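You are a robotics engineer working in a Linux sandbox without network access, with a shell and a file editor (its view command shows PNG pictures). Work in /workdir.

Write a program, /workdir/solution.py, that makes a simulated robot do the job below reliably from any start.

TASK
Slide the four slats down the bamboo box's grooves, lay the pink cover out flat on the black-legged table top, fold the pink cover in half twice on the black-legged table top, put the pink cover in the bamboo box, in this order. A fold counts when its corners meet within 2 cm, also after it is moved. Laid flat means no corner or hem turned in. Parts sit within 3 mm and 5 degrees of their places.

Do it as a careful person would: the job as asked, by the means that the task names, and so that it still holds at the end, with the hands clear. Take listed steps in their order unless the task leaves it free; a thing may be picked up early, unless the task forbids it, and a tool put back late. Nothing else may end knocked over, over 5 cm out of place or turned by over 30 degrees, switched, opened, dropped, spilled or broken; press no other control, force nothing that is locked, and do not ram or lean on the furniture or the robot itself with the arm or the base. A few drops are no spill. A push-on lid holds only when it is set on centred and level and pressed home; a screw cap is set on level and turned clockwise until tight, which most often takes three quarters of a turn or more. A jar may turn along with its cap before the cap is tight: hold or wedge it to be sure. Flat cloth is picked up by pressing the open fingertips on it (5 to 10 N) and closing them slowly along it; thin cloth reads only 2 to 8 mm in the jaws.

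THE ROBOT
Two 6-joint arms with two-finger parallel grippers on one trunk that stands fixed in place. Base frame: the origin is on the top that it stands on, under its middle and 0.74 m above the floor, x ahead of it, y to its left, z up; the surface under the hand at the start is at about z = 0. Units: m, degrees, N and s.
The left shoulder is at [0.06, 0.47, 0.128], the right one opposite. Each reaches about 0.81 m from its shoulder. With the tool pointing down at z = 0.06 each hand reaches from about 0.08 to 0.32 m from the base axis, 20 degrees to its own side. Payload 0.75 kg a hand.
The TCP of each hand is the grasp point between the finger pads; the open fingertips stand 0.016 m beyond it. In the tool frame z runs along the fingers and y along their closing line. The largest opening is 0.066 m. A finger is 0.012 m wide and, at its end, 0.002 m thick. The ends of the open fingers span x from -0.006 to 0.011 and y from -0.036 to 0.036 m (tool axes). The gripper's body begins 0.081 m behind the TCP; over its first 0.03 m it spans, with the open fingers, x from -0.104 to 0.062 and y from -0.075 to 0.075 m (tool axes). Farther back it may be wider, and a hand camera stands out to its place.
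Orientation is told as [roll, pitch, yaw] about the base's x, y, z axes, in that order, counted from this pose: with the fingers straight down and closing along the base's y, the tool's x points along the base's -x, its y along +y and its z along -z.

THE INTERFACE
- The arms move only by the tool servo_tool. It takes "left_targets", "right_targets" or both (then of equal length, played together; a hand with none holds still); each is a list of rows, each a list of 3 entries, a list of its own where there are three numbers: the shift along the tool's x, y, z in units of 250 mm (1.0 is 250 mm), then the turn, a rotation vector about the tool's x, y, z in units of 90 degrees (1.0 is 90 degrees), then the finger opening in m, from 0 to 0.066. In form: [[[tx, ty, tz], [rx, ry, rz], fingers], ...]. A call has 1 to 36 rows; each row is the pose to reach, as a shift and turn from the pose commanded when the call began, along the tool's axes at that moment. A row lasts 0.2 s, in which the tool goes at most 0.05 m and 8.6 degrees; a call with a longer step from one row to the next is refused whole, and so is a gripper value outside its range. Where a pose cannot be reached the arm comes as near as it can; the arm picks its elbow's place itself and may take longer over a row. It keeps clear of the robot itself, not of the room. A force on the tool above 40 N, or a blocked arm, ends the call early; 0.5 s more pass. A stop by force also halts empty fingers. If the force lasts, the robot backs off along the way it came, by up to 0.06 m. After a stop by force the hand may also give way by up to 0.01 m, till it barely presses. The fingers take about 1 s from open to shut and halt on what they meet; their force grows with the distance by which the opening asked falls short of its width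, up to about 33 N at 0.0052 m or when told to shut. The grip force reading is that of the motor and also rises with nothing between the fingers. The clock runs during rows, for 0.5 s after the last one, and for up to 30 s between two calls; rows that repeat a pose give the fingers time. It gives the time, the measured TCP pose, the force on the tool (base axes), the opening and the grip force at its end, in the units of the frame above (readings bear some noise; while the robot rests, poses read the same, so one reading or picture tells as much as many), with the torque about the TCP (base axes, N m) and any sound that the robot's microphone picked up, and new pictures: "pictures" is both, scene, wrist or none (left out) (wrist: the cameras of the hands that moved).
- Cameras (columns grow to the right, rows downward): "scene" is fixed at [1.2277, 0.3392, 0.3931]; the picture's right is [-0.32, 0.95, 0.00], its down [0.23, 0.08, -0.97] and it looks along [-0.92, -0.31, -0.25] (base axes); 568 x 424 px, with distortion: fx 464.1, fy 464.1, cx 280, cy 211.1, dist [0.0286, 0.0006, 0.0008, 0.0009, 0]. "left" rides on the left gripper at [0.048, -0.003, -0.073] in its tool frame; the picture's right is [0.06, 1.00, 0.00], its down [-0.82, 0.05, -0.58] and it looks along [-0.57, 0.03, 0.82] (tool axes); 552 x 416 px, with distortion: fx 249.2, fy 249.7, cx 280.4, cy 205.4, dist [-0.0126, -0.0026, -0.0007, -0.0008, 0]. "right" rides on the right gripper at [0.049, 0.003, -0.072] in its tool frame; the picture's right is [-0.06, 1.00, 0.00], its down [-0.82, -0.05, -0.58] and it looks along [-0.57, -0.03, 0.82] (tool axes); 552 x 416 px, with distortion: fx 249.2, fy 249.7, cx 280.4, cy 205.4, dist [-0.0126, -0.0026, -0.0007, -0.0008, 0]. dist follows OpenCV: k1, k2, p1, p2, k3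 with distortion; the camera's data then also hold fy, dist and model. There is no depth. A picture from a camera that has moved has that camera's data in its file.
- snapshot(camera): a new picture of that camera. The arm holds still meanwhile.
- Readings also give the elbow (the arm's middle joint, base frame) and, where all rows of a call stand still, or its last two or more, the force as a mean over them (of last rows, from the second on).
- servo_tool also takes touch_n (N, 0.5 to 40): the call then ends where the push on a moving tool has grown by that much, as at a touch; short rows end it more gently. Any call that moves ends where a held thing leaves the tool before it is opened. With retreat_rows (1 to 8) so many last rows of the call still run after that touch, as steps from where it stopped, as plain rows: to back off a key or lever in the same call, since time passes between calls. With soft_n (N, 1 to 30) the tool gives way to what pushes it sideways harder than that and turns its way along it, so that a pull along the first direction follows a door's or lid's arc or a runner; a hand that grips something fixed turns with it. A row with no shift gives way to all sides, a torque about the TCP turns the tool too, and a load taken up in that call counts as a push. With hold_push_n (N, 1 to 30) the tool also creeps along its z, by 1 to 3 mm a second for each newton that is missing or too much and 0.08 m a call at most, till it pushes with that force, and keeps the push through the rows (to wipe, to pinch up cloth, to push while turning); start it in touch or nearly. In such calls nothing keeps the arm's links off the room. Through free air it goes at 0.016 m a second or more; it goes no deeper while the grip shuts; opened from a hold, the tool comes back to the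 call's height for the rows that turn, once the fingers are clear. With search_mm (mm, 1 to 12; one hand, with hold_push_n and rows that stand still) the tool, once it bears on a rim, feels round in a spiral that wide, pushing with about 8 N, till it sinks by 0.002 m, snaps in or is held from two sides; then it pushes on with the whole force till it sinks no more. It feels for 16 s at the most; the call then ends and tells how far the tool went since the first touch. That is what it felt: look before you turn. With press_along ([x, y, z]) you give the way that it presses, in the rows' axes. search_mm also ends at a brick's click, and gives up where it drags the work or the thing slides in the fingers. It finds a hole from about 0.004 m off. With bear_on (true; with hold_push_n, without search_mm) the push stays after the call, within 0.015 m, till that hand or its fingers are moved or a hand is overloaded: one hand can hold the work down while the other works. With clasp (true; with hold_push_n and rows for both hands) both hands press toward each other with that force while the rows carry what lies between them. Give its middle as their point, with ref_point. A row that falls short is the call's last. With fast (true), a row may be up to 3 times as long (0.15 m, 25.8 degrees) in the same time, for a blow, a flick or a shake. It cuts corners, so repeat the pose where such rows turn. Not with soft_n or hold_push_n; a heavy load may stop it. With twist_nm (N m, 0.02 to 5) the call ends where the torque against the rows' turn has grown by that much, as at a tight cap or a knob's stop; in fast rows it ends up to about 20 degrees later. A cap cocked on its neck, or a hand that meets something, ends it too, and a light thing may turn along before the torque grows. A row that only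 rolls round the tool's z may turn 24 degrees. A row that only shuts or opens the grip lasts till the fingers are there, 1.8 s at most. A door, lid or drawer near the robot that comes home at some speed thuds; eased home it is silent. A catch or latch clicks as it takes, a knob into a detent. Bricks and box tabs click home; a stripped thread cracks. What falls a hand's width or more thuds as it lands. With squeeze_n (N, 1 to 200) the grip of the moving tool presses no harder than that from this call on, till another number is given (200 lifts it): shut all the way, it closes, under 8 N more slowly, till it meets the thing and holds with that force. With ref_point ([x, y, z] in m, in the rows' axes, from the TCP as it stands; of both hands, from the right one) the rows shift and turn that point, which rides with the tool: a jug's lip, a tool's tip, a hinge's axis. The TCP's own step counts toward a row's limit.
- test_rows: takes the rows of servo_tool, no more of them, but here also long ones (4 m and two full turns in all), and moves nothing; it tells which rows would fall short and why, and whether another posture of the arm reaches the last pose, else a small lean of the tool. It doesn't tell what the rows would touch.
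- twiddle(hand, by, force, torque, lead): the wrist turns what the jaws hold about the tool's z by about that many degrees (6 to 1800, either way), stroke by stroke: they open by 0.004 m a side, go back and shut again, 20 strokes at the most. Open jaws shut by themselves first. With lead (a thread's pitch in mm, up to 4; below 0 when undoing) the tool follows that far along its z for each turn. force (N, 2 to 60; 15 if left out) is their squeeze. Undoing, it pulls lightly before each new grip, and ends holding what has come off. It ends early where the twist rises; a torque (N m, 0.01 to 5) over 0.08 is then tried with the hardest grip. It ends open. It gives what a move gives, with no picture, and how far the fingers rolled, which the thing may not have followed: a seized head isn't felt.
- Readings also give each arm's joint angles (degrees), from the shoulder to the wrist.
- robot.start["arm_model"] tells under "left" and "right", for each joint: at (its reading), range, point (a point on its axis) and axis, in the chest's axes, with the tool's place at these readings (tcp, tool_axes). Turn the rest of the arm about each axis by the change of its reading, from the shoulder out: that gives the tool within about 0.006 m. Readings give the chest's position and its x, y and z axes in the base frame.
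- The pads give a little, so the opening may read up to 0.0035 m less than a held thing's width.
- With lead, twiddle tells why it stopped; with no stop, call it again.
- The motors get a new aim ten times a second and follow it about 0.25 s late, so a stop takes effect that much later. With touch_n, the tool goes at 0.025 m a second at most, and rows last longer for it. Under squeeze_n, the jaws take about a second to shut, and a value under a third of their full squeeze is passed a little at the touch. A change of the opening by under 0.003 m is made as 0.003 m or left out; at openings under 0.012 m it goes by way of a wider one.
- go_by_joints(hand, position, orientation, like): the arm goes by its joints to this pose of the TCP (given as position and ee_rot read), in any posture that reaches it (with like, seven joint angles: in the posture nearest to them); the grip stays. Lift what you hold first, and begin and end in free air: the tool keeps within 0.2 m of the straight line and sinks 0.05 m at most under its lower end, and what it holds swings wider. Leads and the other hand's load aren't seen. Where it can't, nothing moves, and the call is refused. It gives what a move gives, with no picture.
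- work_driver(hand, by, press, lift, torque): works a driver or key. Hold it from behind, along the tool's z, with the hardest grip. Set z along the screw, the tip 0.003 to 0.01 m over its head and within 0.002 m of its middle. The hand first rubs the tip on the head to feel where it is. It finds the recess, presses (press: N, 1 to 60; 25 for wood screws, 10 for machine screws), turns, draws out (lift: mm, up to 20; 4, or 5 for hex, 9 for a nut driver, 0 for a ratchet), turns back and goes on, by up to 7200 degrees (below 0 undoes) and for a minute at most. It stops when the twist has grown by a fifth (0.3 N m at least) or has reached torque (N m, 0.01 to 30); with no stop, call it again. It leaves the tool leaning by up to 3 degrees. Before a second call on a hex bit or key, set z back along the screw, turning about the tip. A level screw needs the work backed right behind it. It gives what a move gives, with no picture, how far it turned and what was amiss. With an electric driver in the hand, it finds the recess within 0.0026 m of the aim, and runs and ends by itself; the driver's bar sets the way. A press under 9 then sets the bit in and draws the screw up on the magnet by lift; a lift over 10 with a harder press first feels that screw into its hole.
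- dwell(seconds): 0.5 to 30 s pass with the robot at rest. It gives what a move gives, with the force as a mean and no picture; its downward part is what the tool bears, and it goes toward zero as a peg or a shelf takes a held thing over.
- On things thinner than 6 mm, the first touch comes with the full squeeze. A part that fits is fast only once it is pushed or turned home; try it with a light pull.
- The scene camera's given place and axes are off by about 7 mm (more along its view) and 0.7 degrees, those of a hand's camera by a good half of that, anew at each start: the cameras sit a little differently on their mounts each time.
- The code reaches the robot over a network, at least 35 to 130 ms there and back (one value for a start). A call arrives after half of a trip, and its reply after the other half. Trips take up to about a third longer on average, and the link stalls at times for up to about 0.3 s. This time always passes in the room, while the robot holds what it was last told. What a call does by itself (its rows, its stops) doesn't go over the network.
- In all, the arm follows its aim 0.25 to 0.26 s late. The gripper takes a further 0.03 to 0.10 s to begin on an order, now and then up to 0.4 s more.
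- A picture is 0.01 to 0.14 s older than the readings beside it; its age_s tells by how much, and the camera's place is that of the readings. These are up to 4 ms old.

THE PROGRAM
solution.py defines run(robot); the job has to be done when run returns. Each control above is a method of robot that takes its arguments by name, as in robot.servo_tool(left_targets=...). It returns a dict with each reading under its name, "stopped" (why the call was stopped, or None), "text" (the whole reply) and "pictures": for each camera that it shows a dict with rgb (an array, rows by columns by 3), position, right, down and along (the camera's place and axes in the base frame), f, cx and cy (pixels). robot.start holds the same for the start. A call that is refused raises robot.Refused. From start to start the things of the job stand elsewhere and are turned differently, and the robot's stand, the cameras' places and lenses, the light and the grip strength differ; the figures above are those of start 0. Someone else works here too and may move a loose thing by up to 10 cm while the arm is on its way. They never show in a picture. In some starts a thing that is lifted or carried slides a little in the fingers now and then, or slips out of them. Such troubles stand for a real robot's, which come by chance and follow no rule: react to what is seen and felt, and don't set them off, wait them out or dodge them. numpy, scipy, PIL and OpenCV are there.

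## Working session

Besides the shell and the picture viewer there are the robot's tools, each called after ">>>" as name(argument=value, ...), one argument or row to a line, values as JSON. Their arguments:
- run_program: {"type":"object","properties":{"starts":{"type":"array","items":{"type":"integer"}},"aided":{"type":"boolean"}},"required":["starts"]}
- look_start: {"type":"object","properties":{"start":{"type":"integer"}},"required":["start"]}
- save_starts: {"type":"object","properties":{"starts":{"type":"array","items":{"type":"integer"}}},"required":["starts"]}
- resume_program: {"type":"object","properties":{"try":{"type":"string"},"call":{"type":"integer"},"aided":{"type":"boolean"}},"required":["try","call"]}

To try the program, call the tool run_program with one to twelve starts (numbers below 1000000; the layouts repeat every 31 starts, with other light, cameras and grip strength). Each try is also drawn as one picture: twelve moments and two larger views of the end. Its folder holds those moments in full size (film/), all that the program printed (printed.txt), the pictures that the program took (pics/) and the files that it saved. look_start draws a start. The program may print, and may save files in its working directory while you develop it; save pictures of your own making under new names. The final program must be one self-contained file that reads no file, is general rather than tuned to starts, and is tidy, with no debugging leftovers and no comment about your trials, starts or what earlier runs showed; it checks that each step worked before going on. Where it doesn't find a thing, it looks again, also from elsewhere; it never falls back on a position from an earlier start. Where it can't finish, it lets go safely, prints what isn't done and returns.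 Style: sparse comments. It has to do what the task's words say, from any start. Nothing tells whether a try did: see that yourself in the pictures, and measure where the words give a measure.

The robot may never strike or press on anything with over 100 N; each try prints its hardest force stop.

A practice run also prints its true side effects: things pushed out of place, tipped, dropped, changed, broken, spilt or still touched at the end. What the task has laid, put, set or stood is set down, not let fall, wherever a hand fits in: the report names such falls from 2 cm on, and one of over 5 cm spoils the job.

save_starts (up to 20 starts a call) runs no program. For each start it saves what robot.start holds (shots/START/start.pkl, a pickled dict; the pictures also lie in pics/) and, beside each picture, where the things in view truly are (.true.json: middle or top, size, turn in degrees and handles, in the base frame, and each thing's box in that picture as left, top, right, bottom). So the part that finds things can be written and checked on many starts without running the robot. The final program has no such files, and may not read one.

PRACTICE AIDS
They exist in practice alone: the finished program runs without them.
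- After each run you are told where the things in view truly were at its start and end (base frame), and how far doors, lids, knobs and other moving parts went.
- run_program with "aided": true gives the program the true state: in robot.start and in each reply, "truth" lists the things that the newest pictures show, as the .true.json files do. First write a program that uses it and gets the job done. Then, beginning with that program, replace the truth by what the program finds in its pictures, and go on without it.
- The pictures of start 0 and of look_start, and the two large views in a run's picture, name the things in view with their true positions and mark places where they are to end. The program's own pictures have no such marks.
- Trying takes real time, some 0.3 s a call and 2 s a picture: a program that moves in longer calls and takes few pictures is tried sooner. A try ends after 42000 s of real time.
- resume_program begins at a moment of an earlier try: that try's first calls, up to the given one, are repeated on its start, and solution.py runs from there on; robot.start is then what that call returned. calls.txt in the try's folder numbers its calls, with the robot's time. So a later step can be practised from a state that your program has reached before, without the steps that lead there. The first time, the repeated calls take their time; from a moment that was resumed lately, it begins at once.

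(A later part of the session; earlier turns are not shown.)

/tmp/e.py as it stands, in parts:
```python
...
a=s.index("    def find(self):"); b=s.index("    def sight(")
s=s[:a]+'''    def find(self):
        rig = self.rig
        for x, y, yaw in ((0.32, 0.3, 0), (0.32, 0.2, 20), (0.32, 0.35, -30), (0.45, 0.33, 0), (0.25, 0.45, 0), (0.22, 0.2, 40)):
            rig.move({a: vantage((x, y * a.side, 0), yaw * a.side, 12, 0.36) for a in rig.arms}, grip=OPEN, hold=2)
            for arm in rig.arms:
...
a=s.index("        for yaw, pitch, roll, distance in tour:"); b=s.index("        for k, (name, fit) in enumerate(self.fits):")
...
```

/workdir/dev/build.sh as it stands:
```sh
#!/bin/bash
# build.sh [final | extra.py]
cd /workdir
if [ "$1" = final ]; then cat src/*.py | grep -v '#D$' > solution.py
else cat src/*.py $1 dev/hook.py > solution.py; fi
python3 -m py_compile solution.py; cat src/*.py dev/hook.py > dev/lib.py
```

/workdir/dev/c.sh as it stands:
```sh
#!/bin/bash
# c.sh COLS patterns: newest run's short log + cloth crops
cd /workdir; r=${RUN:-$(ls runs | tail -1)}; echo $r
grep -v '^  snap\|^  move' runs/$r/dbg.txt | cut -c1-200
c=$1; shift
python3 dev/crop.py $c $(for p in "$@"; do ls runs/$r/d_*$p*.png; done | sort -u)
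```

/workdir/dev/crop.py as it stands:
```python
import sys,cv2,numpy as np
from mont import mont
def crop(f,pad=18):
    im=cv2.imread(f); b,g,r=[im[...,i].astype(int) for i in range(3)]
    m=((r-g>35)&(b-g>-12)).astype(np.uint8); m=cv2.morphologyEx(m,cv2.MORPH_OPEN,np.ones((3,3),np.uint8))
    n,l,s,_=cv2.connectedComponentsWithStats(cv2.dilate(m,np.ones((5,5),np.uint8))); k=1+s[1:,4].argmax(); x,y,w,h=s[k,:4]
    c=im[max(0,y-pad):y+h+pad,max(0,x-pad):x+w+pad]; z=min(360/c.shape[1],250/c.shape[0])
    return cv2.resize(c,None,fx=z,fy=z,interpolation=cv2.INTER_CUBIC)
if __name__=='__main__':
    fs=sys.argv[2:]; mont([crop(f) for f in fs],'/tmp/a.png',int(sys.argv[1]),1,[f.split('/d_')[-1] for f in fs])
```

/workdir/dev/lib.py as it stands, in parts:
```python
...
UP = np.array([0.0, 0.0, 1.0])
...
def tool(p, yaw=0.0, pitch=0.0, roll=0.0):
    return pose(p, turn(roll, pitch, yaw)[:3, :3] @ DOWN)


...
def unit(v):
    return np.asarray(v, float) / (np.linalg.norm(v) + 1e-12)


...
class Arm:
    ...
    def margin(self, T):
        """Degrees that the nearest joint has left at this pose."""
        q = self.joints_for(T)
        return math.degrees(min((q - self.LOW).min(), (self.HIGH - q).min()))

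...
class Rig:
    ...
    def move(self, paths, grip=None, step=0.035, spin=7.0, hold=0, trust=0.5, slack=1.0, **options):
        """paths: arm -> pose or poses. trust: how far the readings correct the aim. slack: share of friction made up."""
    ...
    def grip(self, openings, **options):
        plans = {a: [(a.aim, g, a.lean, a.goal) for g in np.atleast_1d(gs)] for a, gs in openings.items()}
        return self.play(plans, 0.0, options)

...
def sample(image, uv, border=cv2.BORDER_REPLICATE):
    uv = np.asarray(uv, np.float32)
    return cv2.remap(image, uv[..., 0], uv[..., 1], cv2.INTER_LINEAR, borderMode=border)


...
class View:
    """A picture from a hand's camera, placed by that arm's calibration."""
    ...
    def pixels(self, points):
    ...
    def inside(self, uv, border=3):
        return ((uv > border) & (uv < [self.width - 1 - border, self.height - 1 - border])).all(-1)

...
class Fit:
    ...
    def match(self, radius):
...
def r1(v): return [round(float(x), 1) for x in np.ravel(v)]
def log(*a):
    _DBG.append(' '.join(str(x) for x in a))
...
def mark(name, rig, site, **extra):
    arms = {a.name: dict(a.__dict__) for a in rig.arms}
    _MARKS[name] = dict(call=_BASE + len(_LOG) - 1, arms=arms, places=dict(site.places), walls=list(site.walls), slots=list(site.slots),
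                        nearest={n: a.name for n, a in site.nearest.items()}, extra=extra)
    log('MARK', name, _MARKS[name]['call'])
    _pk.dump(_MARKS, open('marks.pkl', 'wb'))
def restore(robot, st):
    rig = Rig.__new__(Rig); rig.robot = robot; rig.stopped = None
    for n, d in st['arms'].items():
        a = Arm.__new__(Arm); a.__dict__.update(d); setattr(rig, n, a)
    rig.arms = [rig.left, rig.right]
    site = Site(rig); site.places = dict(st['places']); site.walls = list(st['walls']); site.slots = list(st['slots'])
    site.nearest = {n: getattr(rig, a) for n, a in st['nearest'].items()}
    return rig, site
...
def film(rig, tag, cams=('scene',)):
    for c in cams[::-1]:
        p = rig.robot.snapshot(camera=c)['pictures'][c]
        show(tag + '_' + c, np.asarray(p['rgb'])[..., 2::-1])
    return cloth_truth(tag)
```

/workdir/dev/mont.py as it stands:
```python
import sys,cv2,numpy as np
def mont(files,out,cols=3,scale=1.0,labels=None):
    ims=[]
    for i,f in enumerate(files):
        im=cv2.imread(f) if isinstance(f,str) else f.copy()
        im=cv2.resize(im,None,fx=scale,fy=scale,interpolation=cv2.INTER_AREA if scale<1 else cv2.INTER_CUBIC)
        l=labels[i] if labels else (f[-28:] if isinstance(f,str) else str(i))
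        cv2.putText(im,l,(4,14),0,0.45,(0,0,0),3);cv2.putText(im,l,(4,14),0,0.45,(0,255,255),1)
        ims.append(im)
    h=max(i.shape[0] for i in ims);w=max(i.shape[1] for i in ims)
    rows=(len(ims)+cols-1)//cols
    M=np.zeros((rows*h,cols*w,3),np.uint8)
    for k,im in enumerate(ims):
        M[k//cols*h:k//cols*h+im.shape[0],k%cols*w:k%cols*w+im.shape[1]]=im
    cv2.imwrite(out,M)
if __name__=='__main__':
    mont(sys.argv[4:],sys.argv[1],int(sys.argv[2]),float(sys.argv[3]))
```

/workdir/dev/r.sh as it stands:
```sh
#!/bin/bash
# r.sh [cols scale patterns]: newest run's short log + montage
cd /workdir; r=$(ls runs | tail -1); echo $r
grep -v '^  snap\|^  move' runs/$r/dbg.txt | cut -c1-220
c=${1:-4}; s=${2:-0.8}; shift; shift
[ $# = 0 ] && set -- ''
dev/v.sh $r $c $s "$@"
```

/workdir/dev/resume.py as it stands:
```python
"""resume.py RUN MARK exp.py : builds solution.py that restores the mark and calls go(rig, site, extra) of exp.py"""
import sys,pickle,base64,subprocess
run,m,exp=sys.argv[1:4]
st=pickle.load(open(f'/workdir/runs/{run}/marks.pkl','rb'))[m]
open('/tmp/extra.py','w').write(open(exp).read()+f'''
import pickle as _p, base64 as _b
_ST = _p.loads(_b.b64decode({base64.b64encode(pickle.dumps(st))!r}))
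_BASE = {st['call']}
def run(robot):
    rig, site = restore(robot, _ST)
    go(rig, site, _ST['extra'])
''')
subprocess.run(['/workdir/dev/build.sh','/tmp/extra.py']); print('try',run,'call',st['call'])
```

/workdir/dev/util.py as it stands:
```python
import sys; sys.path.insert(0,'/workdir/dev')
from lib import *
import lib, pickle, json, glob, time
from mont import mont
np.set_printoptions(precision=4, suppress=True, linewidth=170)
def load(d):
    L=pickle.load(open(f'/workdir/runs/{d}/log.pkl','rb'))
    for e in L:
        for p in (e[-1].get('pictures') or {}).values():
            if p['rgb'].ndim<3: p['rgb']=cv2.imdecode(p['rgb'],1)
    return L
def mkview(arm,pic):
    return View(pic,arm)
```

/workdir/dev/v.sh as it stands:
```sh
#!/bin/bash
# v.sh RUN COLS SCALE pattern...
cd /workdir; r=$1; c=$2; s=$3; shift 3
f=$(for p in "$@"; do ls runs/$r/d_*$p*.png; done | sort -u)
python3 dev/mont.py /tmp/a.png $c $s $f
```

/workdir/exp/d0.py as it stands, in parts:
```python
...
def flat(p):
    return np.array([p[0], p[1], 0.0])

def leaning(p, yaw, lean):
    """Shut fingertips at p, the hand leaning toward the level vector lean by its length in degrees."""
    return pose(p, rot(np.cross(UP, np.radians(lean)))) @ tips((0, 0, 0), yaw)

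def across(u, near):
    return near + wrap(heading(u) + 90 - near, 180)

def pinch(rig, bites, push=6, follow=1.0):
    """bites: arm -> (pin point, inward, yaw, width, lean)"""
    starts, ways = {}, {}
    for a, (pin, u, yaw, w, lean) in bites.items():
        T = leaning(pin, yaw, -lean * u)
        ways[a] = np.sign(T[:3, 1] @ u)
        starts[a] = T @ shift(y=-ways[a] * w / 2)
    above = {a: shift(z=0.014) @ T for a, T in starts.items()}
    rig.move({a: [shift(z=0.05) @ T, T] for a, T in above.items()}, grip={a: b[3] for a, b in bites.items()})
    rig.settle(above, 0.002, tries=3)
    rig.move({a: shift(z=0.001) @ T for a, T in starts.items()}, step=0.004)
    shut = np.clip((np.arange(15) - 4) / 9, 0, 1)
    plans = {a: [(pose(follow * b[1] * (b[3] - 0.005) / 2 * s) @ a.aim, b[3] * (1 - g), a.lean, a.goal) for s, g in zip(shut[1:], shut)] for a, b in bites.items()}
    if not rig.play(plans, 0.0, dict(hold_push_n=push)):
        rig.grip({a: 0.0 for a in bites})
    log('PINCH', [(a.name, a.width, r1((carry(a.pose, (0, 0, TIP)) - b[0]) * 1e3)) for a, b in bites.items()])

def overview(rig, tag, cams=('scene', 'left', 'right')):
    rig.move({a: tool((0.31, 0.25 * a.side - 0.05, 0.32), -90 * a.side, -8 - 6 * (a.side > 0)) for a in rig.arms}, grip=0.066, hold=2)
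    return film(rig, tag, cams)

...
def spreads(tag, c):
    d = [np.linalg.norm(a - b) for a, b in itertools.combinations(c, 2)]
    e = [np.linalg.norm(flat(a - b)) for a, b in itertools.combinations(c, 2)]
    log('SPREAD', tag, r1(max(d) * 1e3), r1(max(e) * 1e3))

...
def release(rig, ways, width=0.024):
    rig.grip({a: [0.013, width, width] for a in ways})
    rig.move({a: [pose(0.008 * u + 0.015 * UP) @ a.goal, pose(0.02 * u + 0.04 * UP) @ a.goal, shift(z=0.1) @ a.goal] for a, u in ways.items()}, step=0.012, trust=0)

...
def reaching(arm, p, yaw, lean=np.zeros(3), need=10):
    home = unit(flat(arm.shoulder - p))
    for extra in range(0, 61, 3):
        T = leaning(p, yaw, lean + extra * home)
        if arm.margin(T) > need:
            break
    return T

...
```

```bash
cd /workdir && for r in runs/031_*; do echo == $r; grep 'TRUE flat\|TRUE fold\|SPREAD\|PINCH\|STOP\|Error\|real\|TRUE f1down' $r/dbg.txt | sed 's/, /,/g' | cut -c1-130; done
```

```text
== runs/031_start1
PINCH [('left',0.0088,[4.6,5.6,0.8]),('right',0.0069,[-2.4,-1.6,-0.9])]
TRUE flat1 [[131,130,3],[144,-248,3],[500,-231,3],[496,77,3]] 0.94 0.022 {}
PINCH [('left',0.0046,[-4.5,-0.5,1.6]),('right',0.0043,[-5.0,-1.9,-0.0])]
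TRUE flat2 [[495,129,4],[510,-244,12],[141,-262,9],[123,115,6]] 1.0 0.012 {}
PINCH [('left',0.0069,[5.4,-0.5,0.7]),('right',0.0034,[3.8,-5.0,-0.2])]
TRUE f1down [[146,105,42],[175,-263,34],[146,-264,8],[123,114,5]] 0.51 0.042 {}
TRUE fold1 [[121,102,11],[140,-265,19],[144,-262,9],[123,114,5]] 0.51 0.024 {}
PINCH [('left',0.0077,[-0.4,4.5,-1.1])]
TRUE fold2 [[151,-257,19],[139,-265,13],[143,-260,7],[152,-252,25]] 0.27 0.033 {}
SPREAD fold2 [22.0] [18.4]
real time 515 cpu 12
== runs/031_start13
PINCH [('left',0.0065,[6.8,6.5,2.1]),('right',0.0037,[-1.3,-1.8,-0.8])]
TRUE flat1 [[210,71,3],[135,-242,3],[505,-232,3],[505,93,5]] 0.92 0.025 {}
PINCH [('left',0.0039,[-5.4,-0.5,2.0]),('right',0.0037,[-4.8,-0.7,1.6])]
TRUE flat2 [[380,122,10],[484,-196,13],[183,-148,11],[223,197,12]] 0.76 0.028 {}
PINCH [('left',0.0019,[7.5,6.0,3.2]),('right',0.0019,[4.5,1.2,2.6])]
  STOP ['stopped in row 1 (left hand): the held thing left the tool; the commanded pose is now the measured one']
TRUE f1down [[347,126,13],[445,-212,10],[177,-149,11],[215,193,5]] 0.7 0.031 {}
TRUE fold1 [[346,126,12],[445,-212,10],[175,-151,11],[206,192,4]] 0.71 0.029 {}
PINCH [('left',0.0,[5.9,13.7,-1.7])]
TRUE fold2 [[347,125,16],[445,-212,10],[175,-151,11],[214,197,5]] 0.71 0.026 {}
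SPREAD fold2 [469.8] [469.7]
real time 518 cpu 12
== runs/031_start16
PINCH [('left',0.0088,[4.3,4.8,1.2]),('right',0.0036,[-3.0,-1.2,-1.8])]
TRUE flat1 [[234,81,4],[140,-238,3],[488,-235,7],[506,86,6]] 0.78 0.028 {}
PINCH [('left',0.0047,[-8.2,2.0,0.8]),('right',0.0034,[-4.5,-1.4,-0.6])]
TRUE flat2 [[511,124,3],[516,-242,8],[139,-253,10],[141,123,9]] 0.98 0.01 {}
PINCH [('left',0.0039,[3.2,5.4,0.1]),('right',0.0031,[0.8,3.1,2.8])]
TRUE f1down [[175,116,21],[174,-255,39],[142,-252,11],[141,122,8]] 0.51 0.039 {}
TRUE fold1 [[142,111,19],[153,-259,11],[142,-253,9],[141,122,8]] 0.51 0.019 {}
PINCH [('left',0.0078,[-0.2,6.1,-1.3])]
TRUE fold2 [[150,-249,15],[153,-256,10],[142,-250,8],[153,-248,21]] 0.27 0.044 {}
SPREAD fold2 [17.1] [12.5]
real time 511 cpu 11
== runs/031_start20
PINCH [('left',0.0046,[5.7,8.1,1.1]),('right',0.0038,[-3.0,-0.8,-1.2])]
TRUE flat1 [[144,135,4],[144,-243,3],[505,-233,3],[510,126,4]] 0.96 0.013 {}
PINCH [('left',0.0036,[-4.4,1.2,0.6]),('right',0.004,[-4.0,-3.5,-0.2])]
TRUE flat2 [[510,128,4],[516,-241,11],[143,-250,10],[135,126,7]] 1.0 0.011 {}
PINCH [('left',0.0034,[4.3,1.5,0.7]),('right',0.0064,[3.8,-0.9,1.3])]
TRUE f1down [[164,119,41],[181,-252,40],[149,-251,11],[137,125,7]] 0.52 0.041 {}
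TRUE fold1 [[144,120,11],[159,-254,12],[149,-251,10],[137,125,6]] 0.52 0.018 {}
PINCH [('left',0.0068,[-1.1,6.4,-2.0])]
TRUE fold2 [[175,-259,15],[158,-250,12],[148,-247,10],[165,-248,23]] 0.27 0.046 {}
SPREAD fold2 [30.0] [29.5]
real time 468 cpu 10
== runs/031_start28
PINCH [('left',0.0075,[4.5,7.5,1.7]),('right',0.003,[-2.1,-2.2,-0.7])]
TRUE flat1 [[200,121,8],[125,-236,3],[491,-236,3],[506,97,10]] 0.84 0.03 {}
PINCH [('left',0.0037,[-5.4,-0.8,0.2]),('right',0.0032,[-3.1,-3.3,0.1])]
TRUE flat2 [[524,123,4],[508,-241,11],[134,-238,8],[159,138,6]] 0.98 0.011 {}
PINCH [('left',0.0063,[4.1,-1.1,0.6]),('right',0.003,[5.0,-4.1,0.1])]
TRUE f1down [[196,137,21],[165,-241,46],[140,-240,8],[160,137,5]] 0.51 0.046 {}
TRUE fold1 [[158,135,15],[142,-238,12],[140,-239,7],[159,137,5]] 0.51 0.017 {}
PINCH [('left',0.008,[1.7,2.7,-1.5])]
TRUE fold2 [[145,-242,17],[141,-236,12],[138,-237,7],[152,-224,23]] 0.26 0.05 {}
SPREAD fold2 [24.9] [19.3]
real time 528 cpu 13
== runs/031_start7
PINCH [('left',0.0074,[4.4,7.3,1.3]),('right',0.0076,[-2.0,-2.0,-1.3])]
TRUE flat1 [[188,122,4],[148,-242,4],[503,-228,3],[509,92,8]] 0.84 0.031 {}
PINCH [('left',0.0041,[-5.9,0.7,0.3]),('right',0.0034,[-5.1,-2.5,-0.5])]
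TRUE flat2 [[516,129,7],[516,-239,11],[143,-246,10],[146,131,8]] 0.99 0.011 {}
PINCH [('left',0.0031,[3.4,1.8,0.2]),('right',0.0041,[4.3,0.4,0.6])]
TRUE f1down [[176,118,36],[180,-247,38],[146,-247,10],[150,130,6]] 0.51 0.038 {}
TRUE fold1 [[143,118,8],[159,-250,12],[146,-247,9],[148,129,5]] 0.51 0.018 {}
PINCH [('left',0.0088,[1.2,6.8,-2.0])]
TRUE fold2 [[174,-260,21],[157,-245,12],[144,-243,9],[171,-255,25]] 0.26 0.05 {}
SPREAD fold2 [36.5] [34.5]
real time 513 cpu 12
```

```bash
cd /workdir && python3 dev/crop.py 6 $(for s in 1 13 16 20 7; do ls runs/031_start$s/d_*flat1_left.png runs/031_start$s/d_*hang_scene.png | sort | head -2 | sort -t_ -k3; ls runs/031_start$s/d_*flat2_left.png runs/031_start$s/d_*fold1_left.png runs/031_start$s/d_*fold2_left.png runs/031_start$s/d_*fold2_scene.png; done) && python3 -c "
import cv2; im=cv2.imread('/tmp/a.png'); cv2.imwrite('/tmp/a.png',cv2.resize(im,None,fx=.72,fy=.72,interpolation=cv2.INTER_AREA))"
```

```text
(no output)
```

View /tmp/a.png

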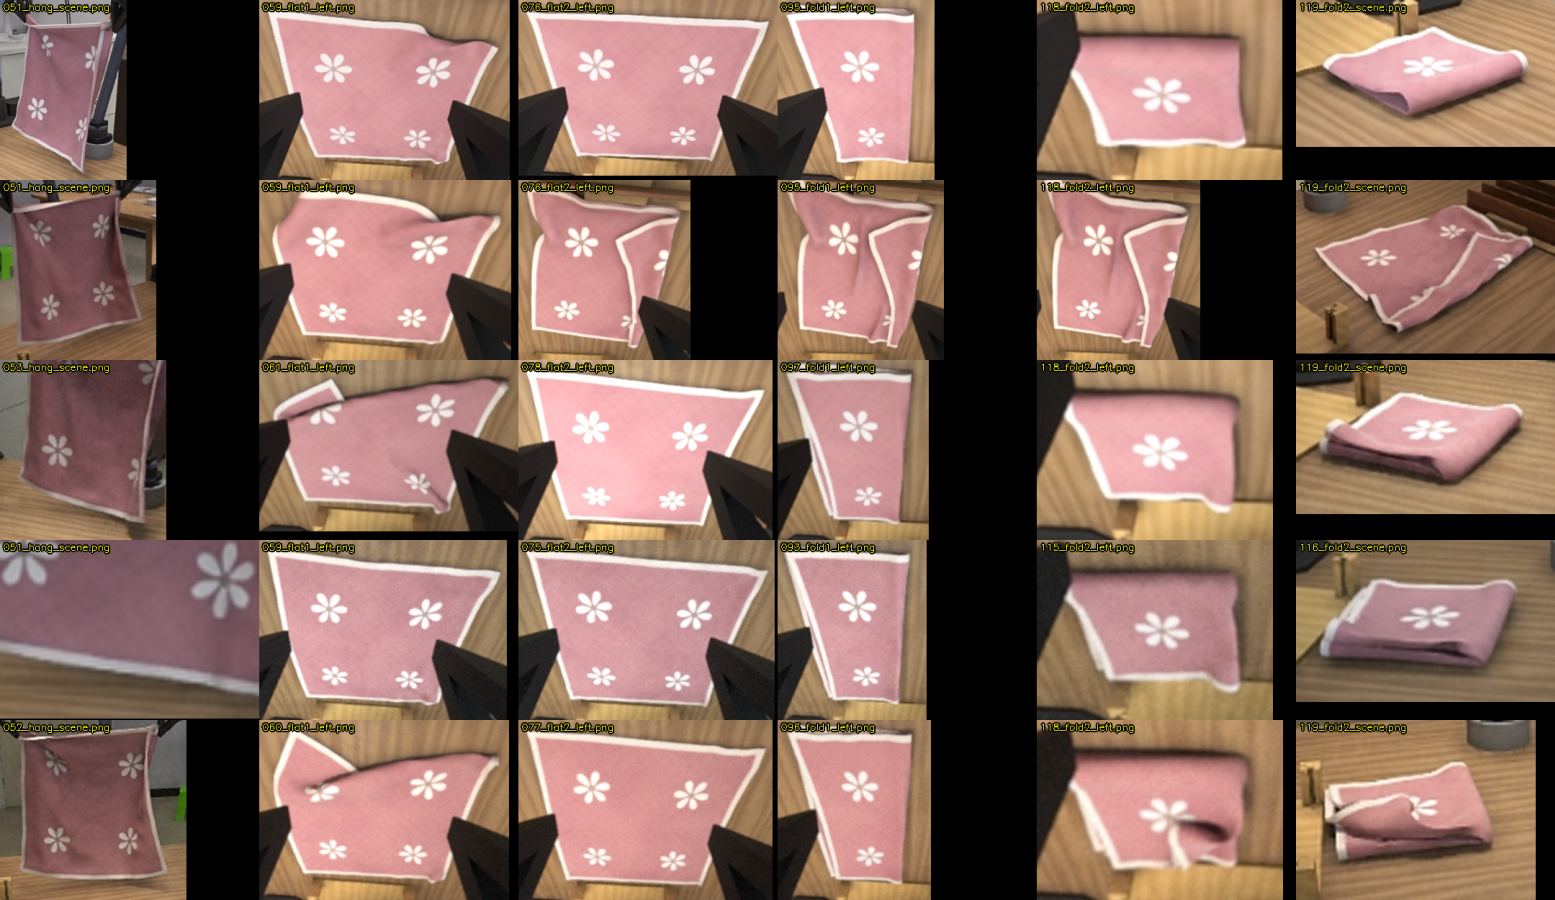

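```bash
cd /workdir && cat > dev/f1.py <<'EOF'
import sys,re,ast,numpy as np,glob
for d in sorted(glob.glob('/workdir/runs/'+sys.argv[1]+'*')):
    L=open(d+'/dbg.txt').read().split('\n'); last=None; print(d.split('/')[-1])
    for l in L:
        if l.startswith('  move'): last=l
        m=re.match(r'TRUE (f1lifted|f1down|fold1|f2lifted|f2down|fold2) (\[\[.*\]\])',l)
        if m:
            c=np.array(ast.literal_eval(m.group(2)))
            hands=re.findall(r"\('(\w)', (\[.*?\]), (\[.*?\])",last)
            print('  ',m.group(1),c.tolist() if m.group(1)[1]=='o' else c[[0,1] if m.group(1)[1]=='1' else [0,3]].tolist(),*([(h,p,e) for h,p,e in hands] if m.group(1)[1]!='o' else []))
EOF
python3 dev/f1.py 031 | sed "s/, /,/g; s/'//g" | grep -v -A0 xxx | awk '/start13/{s=1} /start16/{s=0} !s'; for s in 7 20 16; do grep -A4 '^chi' runs/031_start$s/dbg.txt | cut -c1-150; done
```

```text
031_start1
   f1lifted [[451,126,46],[470,-244,37]] (l,[454.9,114.9,37.1],[-5.6,-0.1,-8.9]) (r,[467.8,-233.5,35.3],[-6.7,-0.7,-10.7])
   f1down [[146,105,42],[175,-263,34]] (l,[152.8,97.0,33.3],[-5.3,0.9,-2.0]) (r,[173.6,-251.9,31.3],[-3.9,-0.6,-3.9])
   fold1 [[121,102,11],[140,-265,19],[144,-262,9],[123,114,5]]
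   f2lifted [[125,99,32],[144,115,3]] (l,[206.5,74.5,34.4],[-2.4,-0.6,-6.4])
   f2down [[153,-218,59],[190,-147,30]] (l,[229.9,-197.3,41.4],[0.3,0.7,-6.0])
   fold2 [[151,-257,19],[139,-265,13],[143,-260,7],[152,-252,25]]
031_start16
   f1lifted [[471,125,23],[476,-244,42]] (l,[471.3,112.4,35.6],[-4.8,-2.1,-10.4]) (r,[477.2,-235.8,33.0],[-3.7,-2.4,-13.0])
   f1down [[175,116,21],[174,-255,39]] (l,[171.6,103.1,33.6],[-3.7,0.2,-1.6]) (r,[177.2,-248.6,30.9],[-2.7,-3.6,-4.3])
   fold1 [[142,111,19],[153,-259,11],[142,-253,9],[141,122,8]]
   f2lifted [[145,109,32],[162,122,3]] (l,[224.9,81.7,31.6],[-2.2,1.4,-9.2])
   f2down [[152,-216,58],[192,-147,32]] (l,[236.5,-195.3,43.1],[-1.0,-1.5,-4.3])
   fold2 [[150,-249,15],[153,-256,10],[142,-250,8],[153,-248,21]]
031_start20
   f1lifted [[469,128,43],[479,-238,42]] (l,[469.5,116.5,32.5],[-5.7,-0.4,-13.5]) (r,[475.7,-230.0,35.3],[-5.2,1.0,-10.7])
   f1down [[164,119,41],[181,-252,40]] (l,[168.6,109.4,30.4],[-4.0,2.5,-4.8]) (r,[178.6,-241.7,33.8],[-4.2,-0.8,-1.4])
   fold1 [[144,120,11],[159,-254,12],[149,-251,10],[137,125,6]]
   f2lifted [[151,115,32],[155,126,5]] (l,[224.6,87.8,33.0],[-2.2,-0.3,-7.8])
   f2down [[171,-213,59],[193,-143,30]] (l,[242.5,-188.9,42.0],[-0.2,-0.3,-5.5])
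   fold2 [[175,-259,15],[158,-250,12],[148,-247,10],[165,-248,23]]
031_start28
   f1lifted [[487,134,22],[464,-244,49]] (l,[482.9,116.0,36.4],[-5.8,-0.4,-9.6]) (r,[466.6,-230.8,37.5],[-6.8,0.5,-8.5])
   f1down [[196,137,21],[165,-241,46]] (l,[186.6,117.4,31.4],[-4.6,1.6,-3.8]) (r,[171.4,-232.1,33.9],[-4.1,-0.2,-1.3])
   fold1 [[158,135,15],[142,-238,12],[140,-239,7],[159,137,5]]
   f2lifted [[172,135,24],[182,133,15]] (l,[238.7,94.8,30.3],[-3.0,0.2,-10.5])
   f2down [[153,-166,49],[196,-142,36]] (l,[233.9,-183.9,42.6],[-0.8,-1.8,-4.8])
   fold2 [[145,-242,17],[141,-236,12],[138,-237,7],[152,-224,23]]
031_start7
   f1lifted [[477,123,39],[479,-238,40]] (l,[474.9,118.8,32.4],[-6.1,-0.2,-13.6]) (r,[476.2,-230.3,36.0],[-4.8,-1.3,-10.0])
   f1down [[176,118,36],[180,-247,38]] (l,[175.6,113.1,30.4],[-3.5,2.5,-4.8]) (r,[178.1,-240.4,32.1],[-1.9,-3.0,-3.1])
   fold1 [[143,118,8],[159,-250,12],[146,-247,9],[148,129,5]]
   f2lifted [[149,114,36],[172,129,3]] (l,[229.3,88.4,32.7],[-1.9,0.8,-8.1])
   f2down [[161,-224,49],[195,-137,28]] (l,[241.7,-186.7,41.6],[-0.6,-0.6,-5.9])
   fold2 [[174,-260,21],[157,-245,12],[144,-243,9],[171,-255,25]]
chi [2, 1, 2, 1, 2, 1, 4, 1, 5, 5, 4, 1, 4, 1, 7, 2, 2, 11, 1, 9, 2, 4]
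left [-0.7, -0.1, 0.2, 2.6, 0.6, 1.2] [-0.3, -2.6, 1.1] [ 0.18 -0.03 -0.03] [1.1, -2.9, 2.8] [ 0.28 -0.06 -0.01]
right [0.4, -0.6, 0.6, -1.2, 0.2, 4.0] [0.3, 2.6, -0.1] [-0.01  0.28  0.02] [-1.6, -1.2, 0.3] [-0.37 -0.01  0.11]
rack [316.1, 284.0] -4.72
box [302.6, -399.2] -0.15
chi [1, 4, 2, 1, 1, 1, 4, 0, 8, 4, 2, 3, 2, 3, 2, 1, 3, 4, 1, 7, 2, 3]
left [-0.8, 0.1, 0.1, 1.3, -1.1, -1.5] [-0.4, -2.3, 0.5] [ 0.06 -0.16 -0.03] [5.1, -0.4, -1.9] [0.19 0.31 0.15]
right [0.1, -0.3, 0.6, -2.2, 1.0, -0.3] [0.8, 2.4, 0.5] [-0.2   0.12  0.01] [3.7, 0.6, -4.9] [-0.02 -0.25 -0.2 ]
rack [314.4, 279.7] 4.64
box [300.5, -402.5] -0.73
chi [7, 1, 4, 4, 0, 1, 7, 1, 4, 7, 7, 2, 5, 5, 5, 6, 8, 5, 6, 4, 3, 2]
left [0.4, 0.4, -0.1, -1.2, -0.0, -1.7] [0.0, 0.4, 1.2] [ 0.05 -0.33  0.02] [4.2, 3.5, -2.4] [-0.04  0.04 -0.04]
right [-0.3, 0.0, -0.0, 1.1, -0.3, 0.6] [0.2, -0.5, -0.8] [ 0.1   0.05 -0.01] [1.4, -4.1, 5.5] [-0.08 -0.14 -0.09]
rack [276.0, 279.2] 2.92
box [306.1, -399.7] -0.11
```

```bash
cd /workdir && cat > dev/cl.py <<'EOF'
from util import *
import re, ast
def stage(run, name):
    """views (left, right) and true corners at a mark made right after an overview"""
    L = load(run); M = pickle.load(open(f'/workdir/runs/{run}/marks.pkl', 'rb'))
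    return stage2(L, M, name)
def stage2(L, M, name):
    st = M[name]; base = max(0, max(m['call'] for m in M.values()) - (len(L) - 1)); k = st['call'] - base
    rig, site = restore(None, st); views = {}
    for kind, kw, rep in L[k - 3:k + 1]:
        if kind == 'snapshot' and kw['camera'] != 'scene':
            a = getattr(rig, kw['camera']); views[a.name] = View(rep['pictures'][a.name], a)
    t = [x for x in L[k][2]['truth'] if x['name'] == 'pink cover']
    return [views['left'], views['right']], np.array(t[0]['own_corners']), rig, site
def grid(x0, x1, y0, y1, res, z):
    X, Y = np.meshgrid(np.arange(x0, x1, res), np.arange(y0, y1, res), indexing='ij')
    return np.stack([X, Y, 0 * X + z], -1)
EOF
cat > dev/t30.py <<'EOF'
from cl import *
ims=[];lab=[]
for s in (1,7,13,16,20,28):
    run=f'031_start{s}'; L=load(run); M=pickle.load(open(f'/workdir/runs/{run}/marks.pkl','rb'))
    vs,c,rig,site=stage2(L,M,'heap')
    if s in (1,16,20):
      for v in vs:
        G=grid(0.2,0.52,-0.25,0.15,0.001,0.005); im=sample(v.rgb,v.pixels(G),cv2.BORDER_CONSTANT)[...,::-1].copy()
        for p in c: cv2.circle(im,(int((p[1]+0.25)*1e3),int((p[0]-0.2)*1e3)),3,(255,0,0),1)
        ims.append(im[::-1,::-1].copy()); lab.append(f'{s} {v.arm.name}')
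    if s==13: continue
    vs,c,rig,site=stage2(L,M,'flat2')
    for v in vs:
        def col(P): 
            uv=v.pixels(P); ok=v.inside(uv)&(sample(v.hidden,uv[None])[0]<0.01); x=np.median(sample(v.image,uv[None])[0][ok],0); return x.round().astype(int),np.log(x[[0,2]]/x[1]).round(2)
        m=c.mean(0); e=np.concatenate([np.linspace(c[k],c[(k+1)%4],20) for k in range(4)])
        print(s,v.arm.name,'pink',*col(m+(e-m)*0.85),'hem',*col(m+(e-m)*0.975),'wood',*col(m+(e-m)*1.12))
mont(ims,'/tmp/a.png',4,1,lab)
EOF
python3 dev/t30.py
```

```text
1 left pink [217 153 157] [0.35 0.03] hem [217 195 186] [ 0.11 -0.05] wood [175 141 104] [ 0.22 -0.3 ]
1 right pink [228 169 179] [0.3  0.06] hem [243 234 224] [ 0.03 -0.05] wood [180 155 124] [ 0.15 -0.22]
7 left pink [214 146 144] [ 0.38 -0.01] hem [237 217 202] [ 0.09 -0.07] wood [166 130  93] [ 0.24 -0.33]
7 right pink [218 153 153] [0.36 0.  ] hem [242 223 208] [ 0.08 -0.07] wood [168 129  91] [ 0.26 -0.35]
16 left pink [250 180 184] [0.33 0.02] hem [247 236 222] [ 0.04 -0.06] wood [196 161 118] [ 0.2  -0.31]
16 right pink [191 133 136] [0.36 0.02] hem [219 199 189] [ 0.1  -0.05] wood [141 111  79] [ 0.24 -0.34]
20 left pink [203 149 154] [0.31 0.03] hem [241 233 229] [ 0.04 -0.02] wood [155 129  98] [ 0.18 -0.28]
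20 right pink [192 135 136] [0.36 0.01] hem [231 205 196] [ 0.12 -0.04] wood [139 113  86] [ 0.21 -0.27]
28 left pink [209 146 153] [0.36 0.05] hem [242 223 220] [ 0.08 -0.01] wood [163 130 101] [ 0.23 -0.25]
28 right pink [203 155 169] [0.27 0.09] hem [235 225 228] [0.04 0.02] wood [152 129 104] [ 0.16 -0.22]
```

View /tmp/a.png

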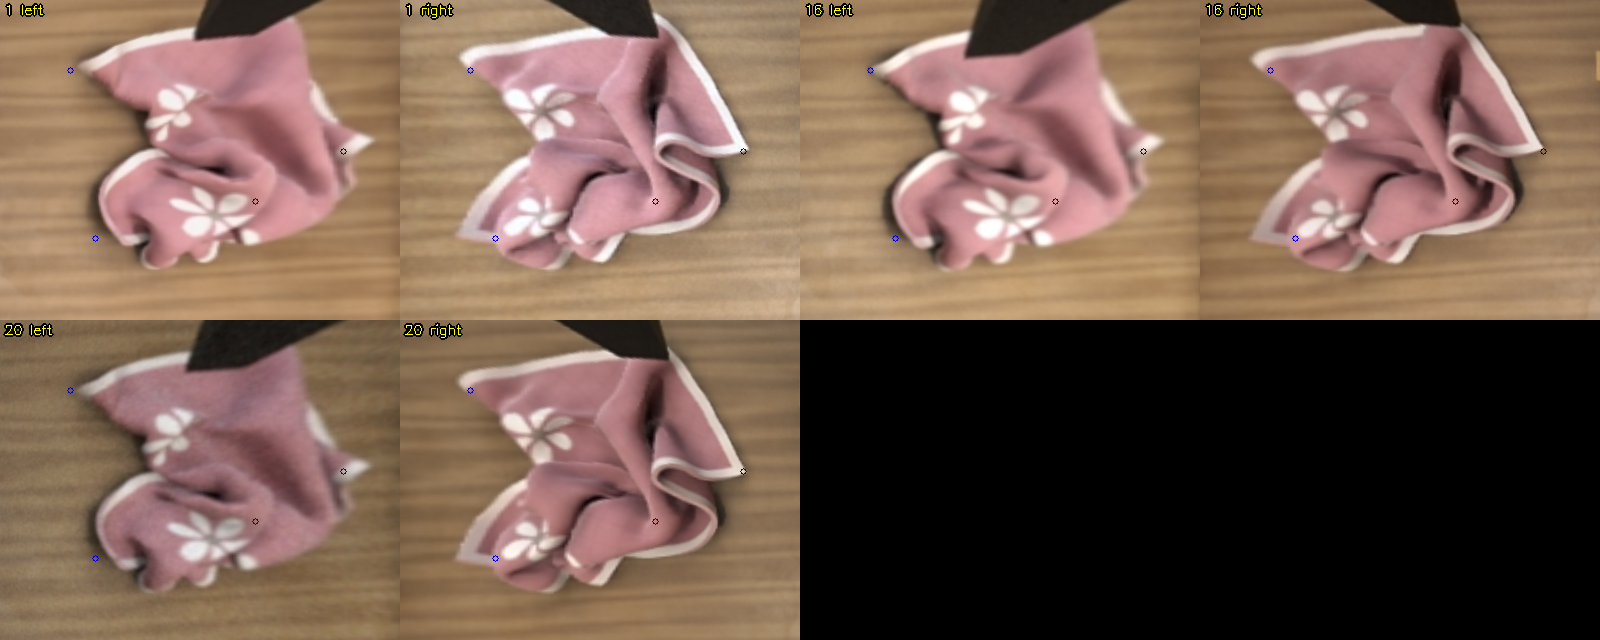

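```bash
cd /workdir && cat >> exp/d0.py <<'EOF'

def fold2b(rig, l, r, w=0.052, d=0.043, near=0.02, far=0.16, two=True):
    """l, r: the corner pairs"""
    L, R = rig.left, rig.right
    u = unit(flat(r - l)); v = np.cross(UP, u)
    spots = {R: near, L: far} if two else {R: near}
    yaws = {R: across(u, 180), L: across(u, 0)}
    p0 = {a: flat(l) + d * u + s * v for a, s in spots.items()}
    p1 = {a: flat(r) - (d + 0.006) * u + s * v for a, s in spots.items()}
    if not two: rig.move({L: tool((0.36, 0.2, 0.25), -130, -25)})
    log('margins', [round(a.margin(leaning(p0[a] + z * UP - w / 2 * u, yaws[a], -5 * u))) for a in spots for z in (0.007, 0.06)])
    rig.move({a: reaching(a, p0[a] + 0.1 * UP + 0.03 * u + (a is L) * 0.03 * v, yaws[a]) for a in spots})
    pinch(rig, {a: (p0[a] + 0.006 * UP, u, yaws[a], w, 5) for a in spots}, 8)
    paths = {a: [reaching(a, p0[a] + s * (p1[a] - p0[a]) + UP * z, yaws[a], (a is R) * k * u, 6) for s, z, k in ((0.01, 0.03, 0), (0.08, 0.07, 0), (0.25, 0.125, 0), (0.5, 0.15, 5), (0.72, 0.13, 10), (0.87, 0.085, 10), (0.95, 0.05, 8), (1, 0.032, 5))] for a in spots}
    log([[(round(a.margin(T)), round(math.degrees(math.acos(-T[2, 2])))) for T in p] for a, p in paths.items()])
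    rig.move({a: p[:4] for a, p in paths.items()}, step=0.025, trust=0)
    film(rig, 'f2mid')
    rig.move({a: p[4:] for a, p in paths.items()}, step=0.015, hold=1, trust=0)
    film(rig, 'f2down', ('scene', 'left', 'right'))
    log([r1((a.pose - a.goal)[:3, 3] * 1e3) for a in spots])
    release(rig, {a: 0.5 * u for a in spots})
EOF
sed -i 's/    rig.move({a: \[shift(z=0.05) @ T, T\] for a, T in above.items()}, grip=/    rig.move({a: [shift(z=0.03) @ T, T] for a, T in above.items()}, grip=/' exp/d0.py
cat exp/d0.py > exp/d1.py; cat >> exp/d1.py <<'EOF'
def go(rig, site, extra):
    t = film(rig, 'start')
    l, r = t[t[:, 1] > 0].mean(0), t[t[:, 1] < 0].mean(0)
    fold2b(rig, l, r)
    spreads('fold2', overview(rig, 'fold2'))
    mark('fold2', rig, site)
EOF
python3 dev/resume.py 031_start20 fold1 exp/d1.py; for r in runs/014_*; do python3 - $r <<'EOF'
import sys,pickle
m=pickle.load(open(sys.argv[1]+'/marks.pkl','rb')) if __import__('os').path.exists(sys.argv[1]+'/marks.pkl') else {}
import numpy as np
if 'slats' in m: T=m['slats']['places']['box']; print(T[:2,3].round(3), round(np.degrees(np.arctan2(T[1,0],T[0,0]))),end='; ')
EOF
done
```

```text
try 031_start20 call 93
[ 0.304 -0.403] -1; [ 0.308 -0.396] 0; [ 0.294 -0.421] 1; [ 0.324 -0.4  ] -2; [ 0.313 -0.409] -2; [ 0.316 -0.401] 0; [ 0.302 -0.404] -1; 
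```

>>> resume_program(
  try="031_start20",
  call=93,
  aided=true,
)

```text
start 20: the program ran to its end; ended at 187 s after 20 calls; force stops 0; side effects: none; picture: runs/032_start20/film.png
truly, at the start (base frame, m): side slat middle [0.305, 0.356, 0.034], turned 5.0 degrees; side slat middle [0.31, 0.307, 0.034], turned 5.0 degrees; side slat middle [0.314, 0.257, 0.034], turned 5.0 degrees; side slat middle [0.319, 0.207, 0.034], turned 5.0 degrees; pink cover middle [0.355, -0.059, 0.021], its own corners [[0.281, 0.054, 0.04], [0.318, -0.106, 0.003], [0.369, -0.193, 0.003], [0.449, 0.079, 0.01]], 32% lying open; bamboo box top [0.305, -0.4, 0.009], turned 0.0 degrees; bamboo box middle [0.305, -0.4, 0.031], turned -90.0 degrees; yellow t-shirt middle [0.594, -0.5, 0.035], its own corners (two of the hem, then the upper outer ends) [[0.513, -0.495, 0.002], [0.589, -0.477, 0.001], [0.61, -0.598, 0.001], [0.533, -0.427, 0.003]], the middle of its top edge [0.686, -0.552, 0.002], 17% lying open; slat insert middle [0.312, 0.282, 0.012], turned -85.0 degrees
truly, at the end (base frame, m): side slat middle [0.305, 0.356, 0.034], turned 5.0 degrees; side slat middle [0.31, 0.307, 0.034], turned 5.0 degrees; side slat middle [0.314, 0.257, 0.034], turned 5.0 degrees; side slat middle [0.319, 0.207, 0.034], turned 5.0 degrees; pink cover middle [0.242, -0.162, 0.013], its own corners [[0.165, -0.26, 0.028], [0.154, -0.249, 0.011], [0.144, -0.246, 0.01], [0.162, -0.253, 0.027]], 26% lying open; black-legged table top top [0.29, -0.05, 0.0], turned -90.0 degrees; bamboo box top [0.305, -0.4, 0.009], turned 0.0 degrees; slat insert middle [0.312, 0.282, 0.012], turned -85.0 degrees; bamboo box middle [0.305, -0.4, 0.031], turned -90.0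 degrees; yellow t-shirt middle [0.594, -0.5, 0.035], its own corners (two of the hem, then the upper outer ends) [[0.513, -0.495, 0.002], [0.589, -0.477, 0.001], [0.61, -0.598, 0.001], [0.533, -0.427, 0.003]], the middle of its top edge [0.686, -0.552, 0.002], 17% lying open
```

```bash
cd /workdir && dev/r.sh 4 0.65 f2mid f2down fold2
```

```text
032_start20
TRUE start [[144, 120, 11], [159, -254, 12], [149, -251, 10], [137, 125, 6]] 0.52 0.018 {}
margins [-9, -9, 46, 52]
  STOP ['right hand out of reach, approached as far as the arm can: row 1 (row 1: the arm is stretched; short by 0.006 m and 0.0 degrees)']
PINCH [('right', 0.0084, [1.3, 2.8, 0.3]), ('left', 0.0108, [-0.8, 5.3, -0.5])]
[[(22, 0), (28, 0), (38, 0), (47, 5), (54, 10), (44, 10), (38, 8), (36, 5)], [(42, 0), (42, 0), (32, 0), (14, 9), (12, 21), (10, 27), (7, 30), (10, 36)]]
TRUE f2mid [[155, -60, 156], [154, -245, 12], [144, -242, 10], [155, -57, 138]] 0.3 0.167 {}
TRUE f2down [[161, -205, 44], [154, -249, 12], [144, -246, 10], [161, -202, 26]] 0.24 0.054 {}
[[0.6, -5.2, -4.5], [-3.1, 0.1, -11.2]]
TRUE fold2 [[165, -260, 28], [154, -249, 11], [144, -246, 10], [162, -253, 27]] 0.26 0.042 {}
SPREAD fold2 [31.0] [25.2]
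MARK fold2 113
real time 139 cpu 1
```

View /tmp/a.png

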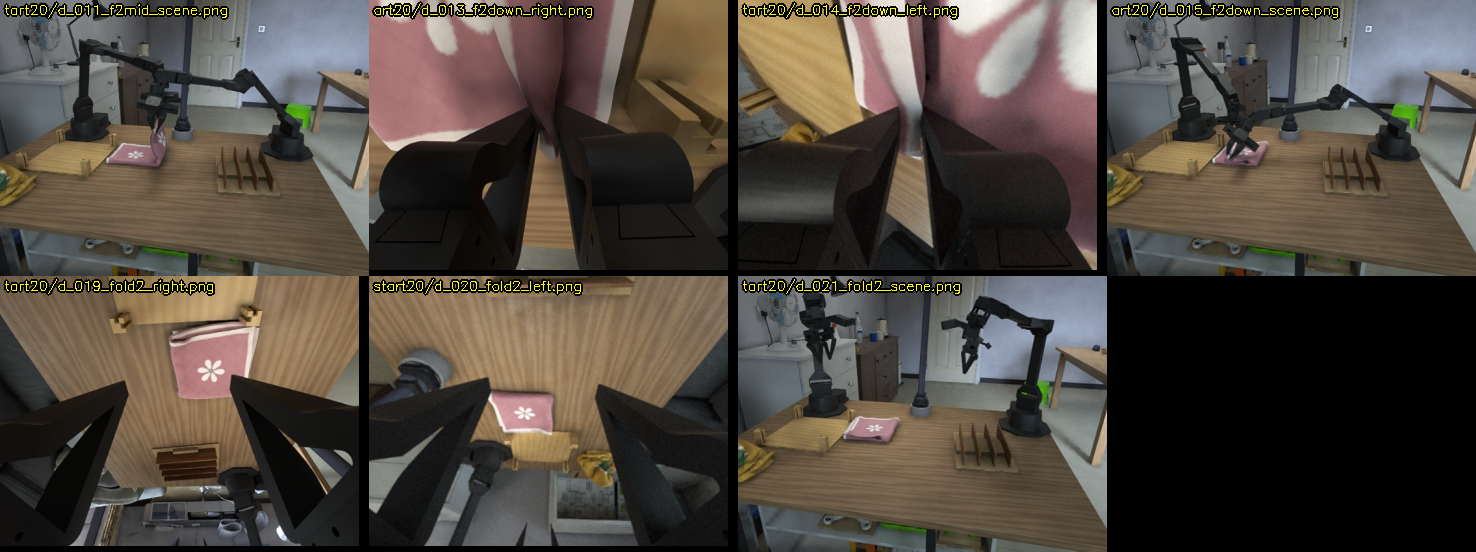

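```bash
cd /workdir && cat >> exp/d0.py <<'EOF'

def fold2c(rig, l, r, w=0.052, d=0.043, near=0.045):
    a = rig.left
    u = unit(flat(r - l)); v = np.cross(UP, u); yaw = across(u, 0)
    p0, p1 = flat(l) + d * u + near * v, flat(r) - (d + 0.012) * u + near * v
    rig.move({rig.right: tool((0.36, -0.36, 0.2), 125, -30), a: leaning(p0 + 0.1 * UP, yaw, 0 * u)}, grip=0.066)
    pinch(rig, {a: (p0 + 0.006 * UP, u, yaw, w, 5)}, 8)
    path = [reaching(a, p0 + s * (p1 - p0) + UP * z, yaw, 0 * u, 6) for s, z in ((0.01, 0.03), (0.08, 0.07), (0.25, 0.125), (0.5, 0.15), (0.72, 0.13), (0.87, 0.085), (0.95, 0.05), (1, 0.032))]
    log([(round(a.margin(T)), round(math.degrees(math.acos(-T[2, 2])))) for T in path])
    rig.move({a: path[:4]}, step=0.025, trust=0)
    film(rig, 'f2mid', ('scene', 'right'))
    rig.move({a: path[4:]}, step=0.015, hold=1, trust=0)
    film(rig, 'f2down', ('scene', 'right'))
    log(r1((a.pose - a.goal)[:3, 3] * 1e3))
    a.goal = path[-1]
    rig.grip({a: [0.013, 0.024, 0.024]})
    rig.move({a: [reaching(a, p1 + s * u + z * UP, yaw, 0 * u, 6) for s, z in ((0.006, 0.045), (0.012, 0.07), (-0.02, 0.12))]}, step=0.012, trust=0)
EOF
cat exp/d0.py > exp/d1.py; cat >> exp/d1.py <<'EOF'
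def go(rig, site, extra):
    t = film(rig, 'start')
    l, r = t[t[:, 1] > 0].mean(0), t[t[:, 1] < 0].mean(0)
    fold2c(rig, l, r)
    spreads('fold2', overview(rig, 'fold2'))
    mark('fold2', rig, site)
EOF
python3 dev/resume.py 031_start20 fold1 exp/d1.py
```

```text
try 031_start20 call 93
```

>>> resume_program(
  try="031_start20",
  call=93,
  aided=true,
)

```text
start 20: the program ran to its end; ended at 180 s after 19 calls; force stops 0; side effects: none; picture: runs/033_start20/film.png
truly, at the start (base frame, m): side slat middle [0.305, 0.356, 0.034], turned 5.0 degrees; side slat middle [0.31, 0.307, 0.034], turned 5.0 degrees; side slat middle [0.314, 0.257, 0.034], turned 5.0 degrees; side slat middle [0.319, 0.207, 0.034], turned 5.0 degrees; pink cover middle [0.355, -0.059, 0.021], its own corners [[0.281, 0.054, 0.04], [0.318, -0.106, 0.003], [0.369, -0.193, 0.003], [0.449, 0.079, 0.01]], 32% lying open; bamboo box top [0.305, -0.4, 0.009], turned 0.0 degrees; bamboo box middle [0.305, -0.4, 0.031], turned -90.0 degrees; yellow t-shirt middle [0.594, -0.5, 0.035], its own corners (two of the hem, then the upper outer ends) [[0.513, -0.495, 0.002], [0.589, -0.477, 0.001], [0.61, -0.598, 0.001], [0.533, -0.427, 0.003]], the middle of its top edge [0.686, -0.552, 0.002], 17% lying open; slat insert middle [0.312, 0.282, 0.012], turned -85.0 degrees
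truly, at the end (base frame, m): side slat middle [0.305, 0.356, 0.034], turned 5.0 degrees; side slat middle [0.31, 0.307, 0.034], turned 5.0 degrees; side slat middle [0.314, 0.257, 0.034], turned 5.0 degrees; side slat middle [0.319, 0.207, 0.034], turned 5.0 degrees; pink cover middle [0.231, -0.149, 0.014], its own corners [[0.165, -0.25, 0.017], [0.159, -0.255, 0.012], [0.149, -0.252, 0.01], [0.155, -0.238, 0.023]], 27% lying open; black-legged table top top [0.29, -0.05, 0.0], turned -90.0 degrees; bamboo box top [0.305, -0.4, 0.009], turned 0.0 degrees; slat insert middle [0.312, 0.282, 0.012], turned -85.0 degrees; bamboo box middle [0.305, -0.4, 0.031], turned -90.0 degrees; yellow t-shirt middle [0.594, -0.5, 0.035], its own corners (two of the hem, then the upper outer ends) [[0.513, -0.495, 0.002], [0.589, -0.477, 0.001], [0.61, -0.598, 0.001], [0.533, -0.427, 0.003]], the middle of its top edge [0.686, -0.552, 0.002], 17% lying open
```

```bash
cd /workdir && dev/c.sh 4 f2mid f2down fold2
```

```text
033_start20
TRUE start [[144, 120, 11], [159, -254, 12], [149, -251, 10], [137, 125, 6]] 0.52 0.018 {}
PINCH [('left', 0.0088, [-0.4, 4.5, -0.6])]
[(50, 0), (50, 0), (38, 0), (16, 0), (12, 12), (10, 18), (8, 21), (8, 24)]
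TRUE f2mid [[154, -61, 166], [157, -250, 12], [147, -247, 10], [167, -26, 137]] 0.33 0.166 {}
TRUE f2down [[158, -189, 49], [158, -255, 12], [147, -251, 10], [165, -166, 27]] 0.27 0.054 {}
[-2.9, 1.5, -14.4]
TRUE fold2 [[165, -250, 17], [159, -255, 12], [149, -252, 10], [155, -238, 23]] 0.27 0.048 {}
SPREAD fold2 [20.6] [17.5]
MARK fold2 112
real time 101 cpu 0
```

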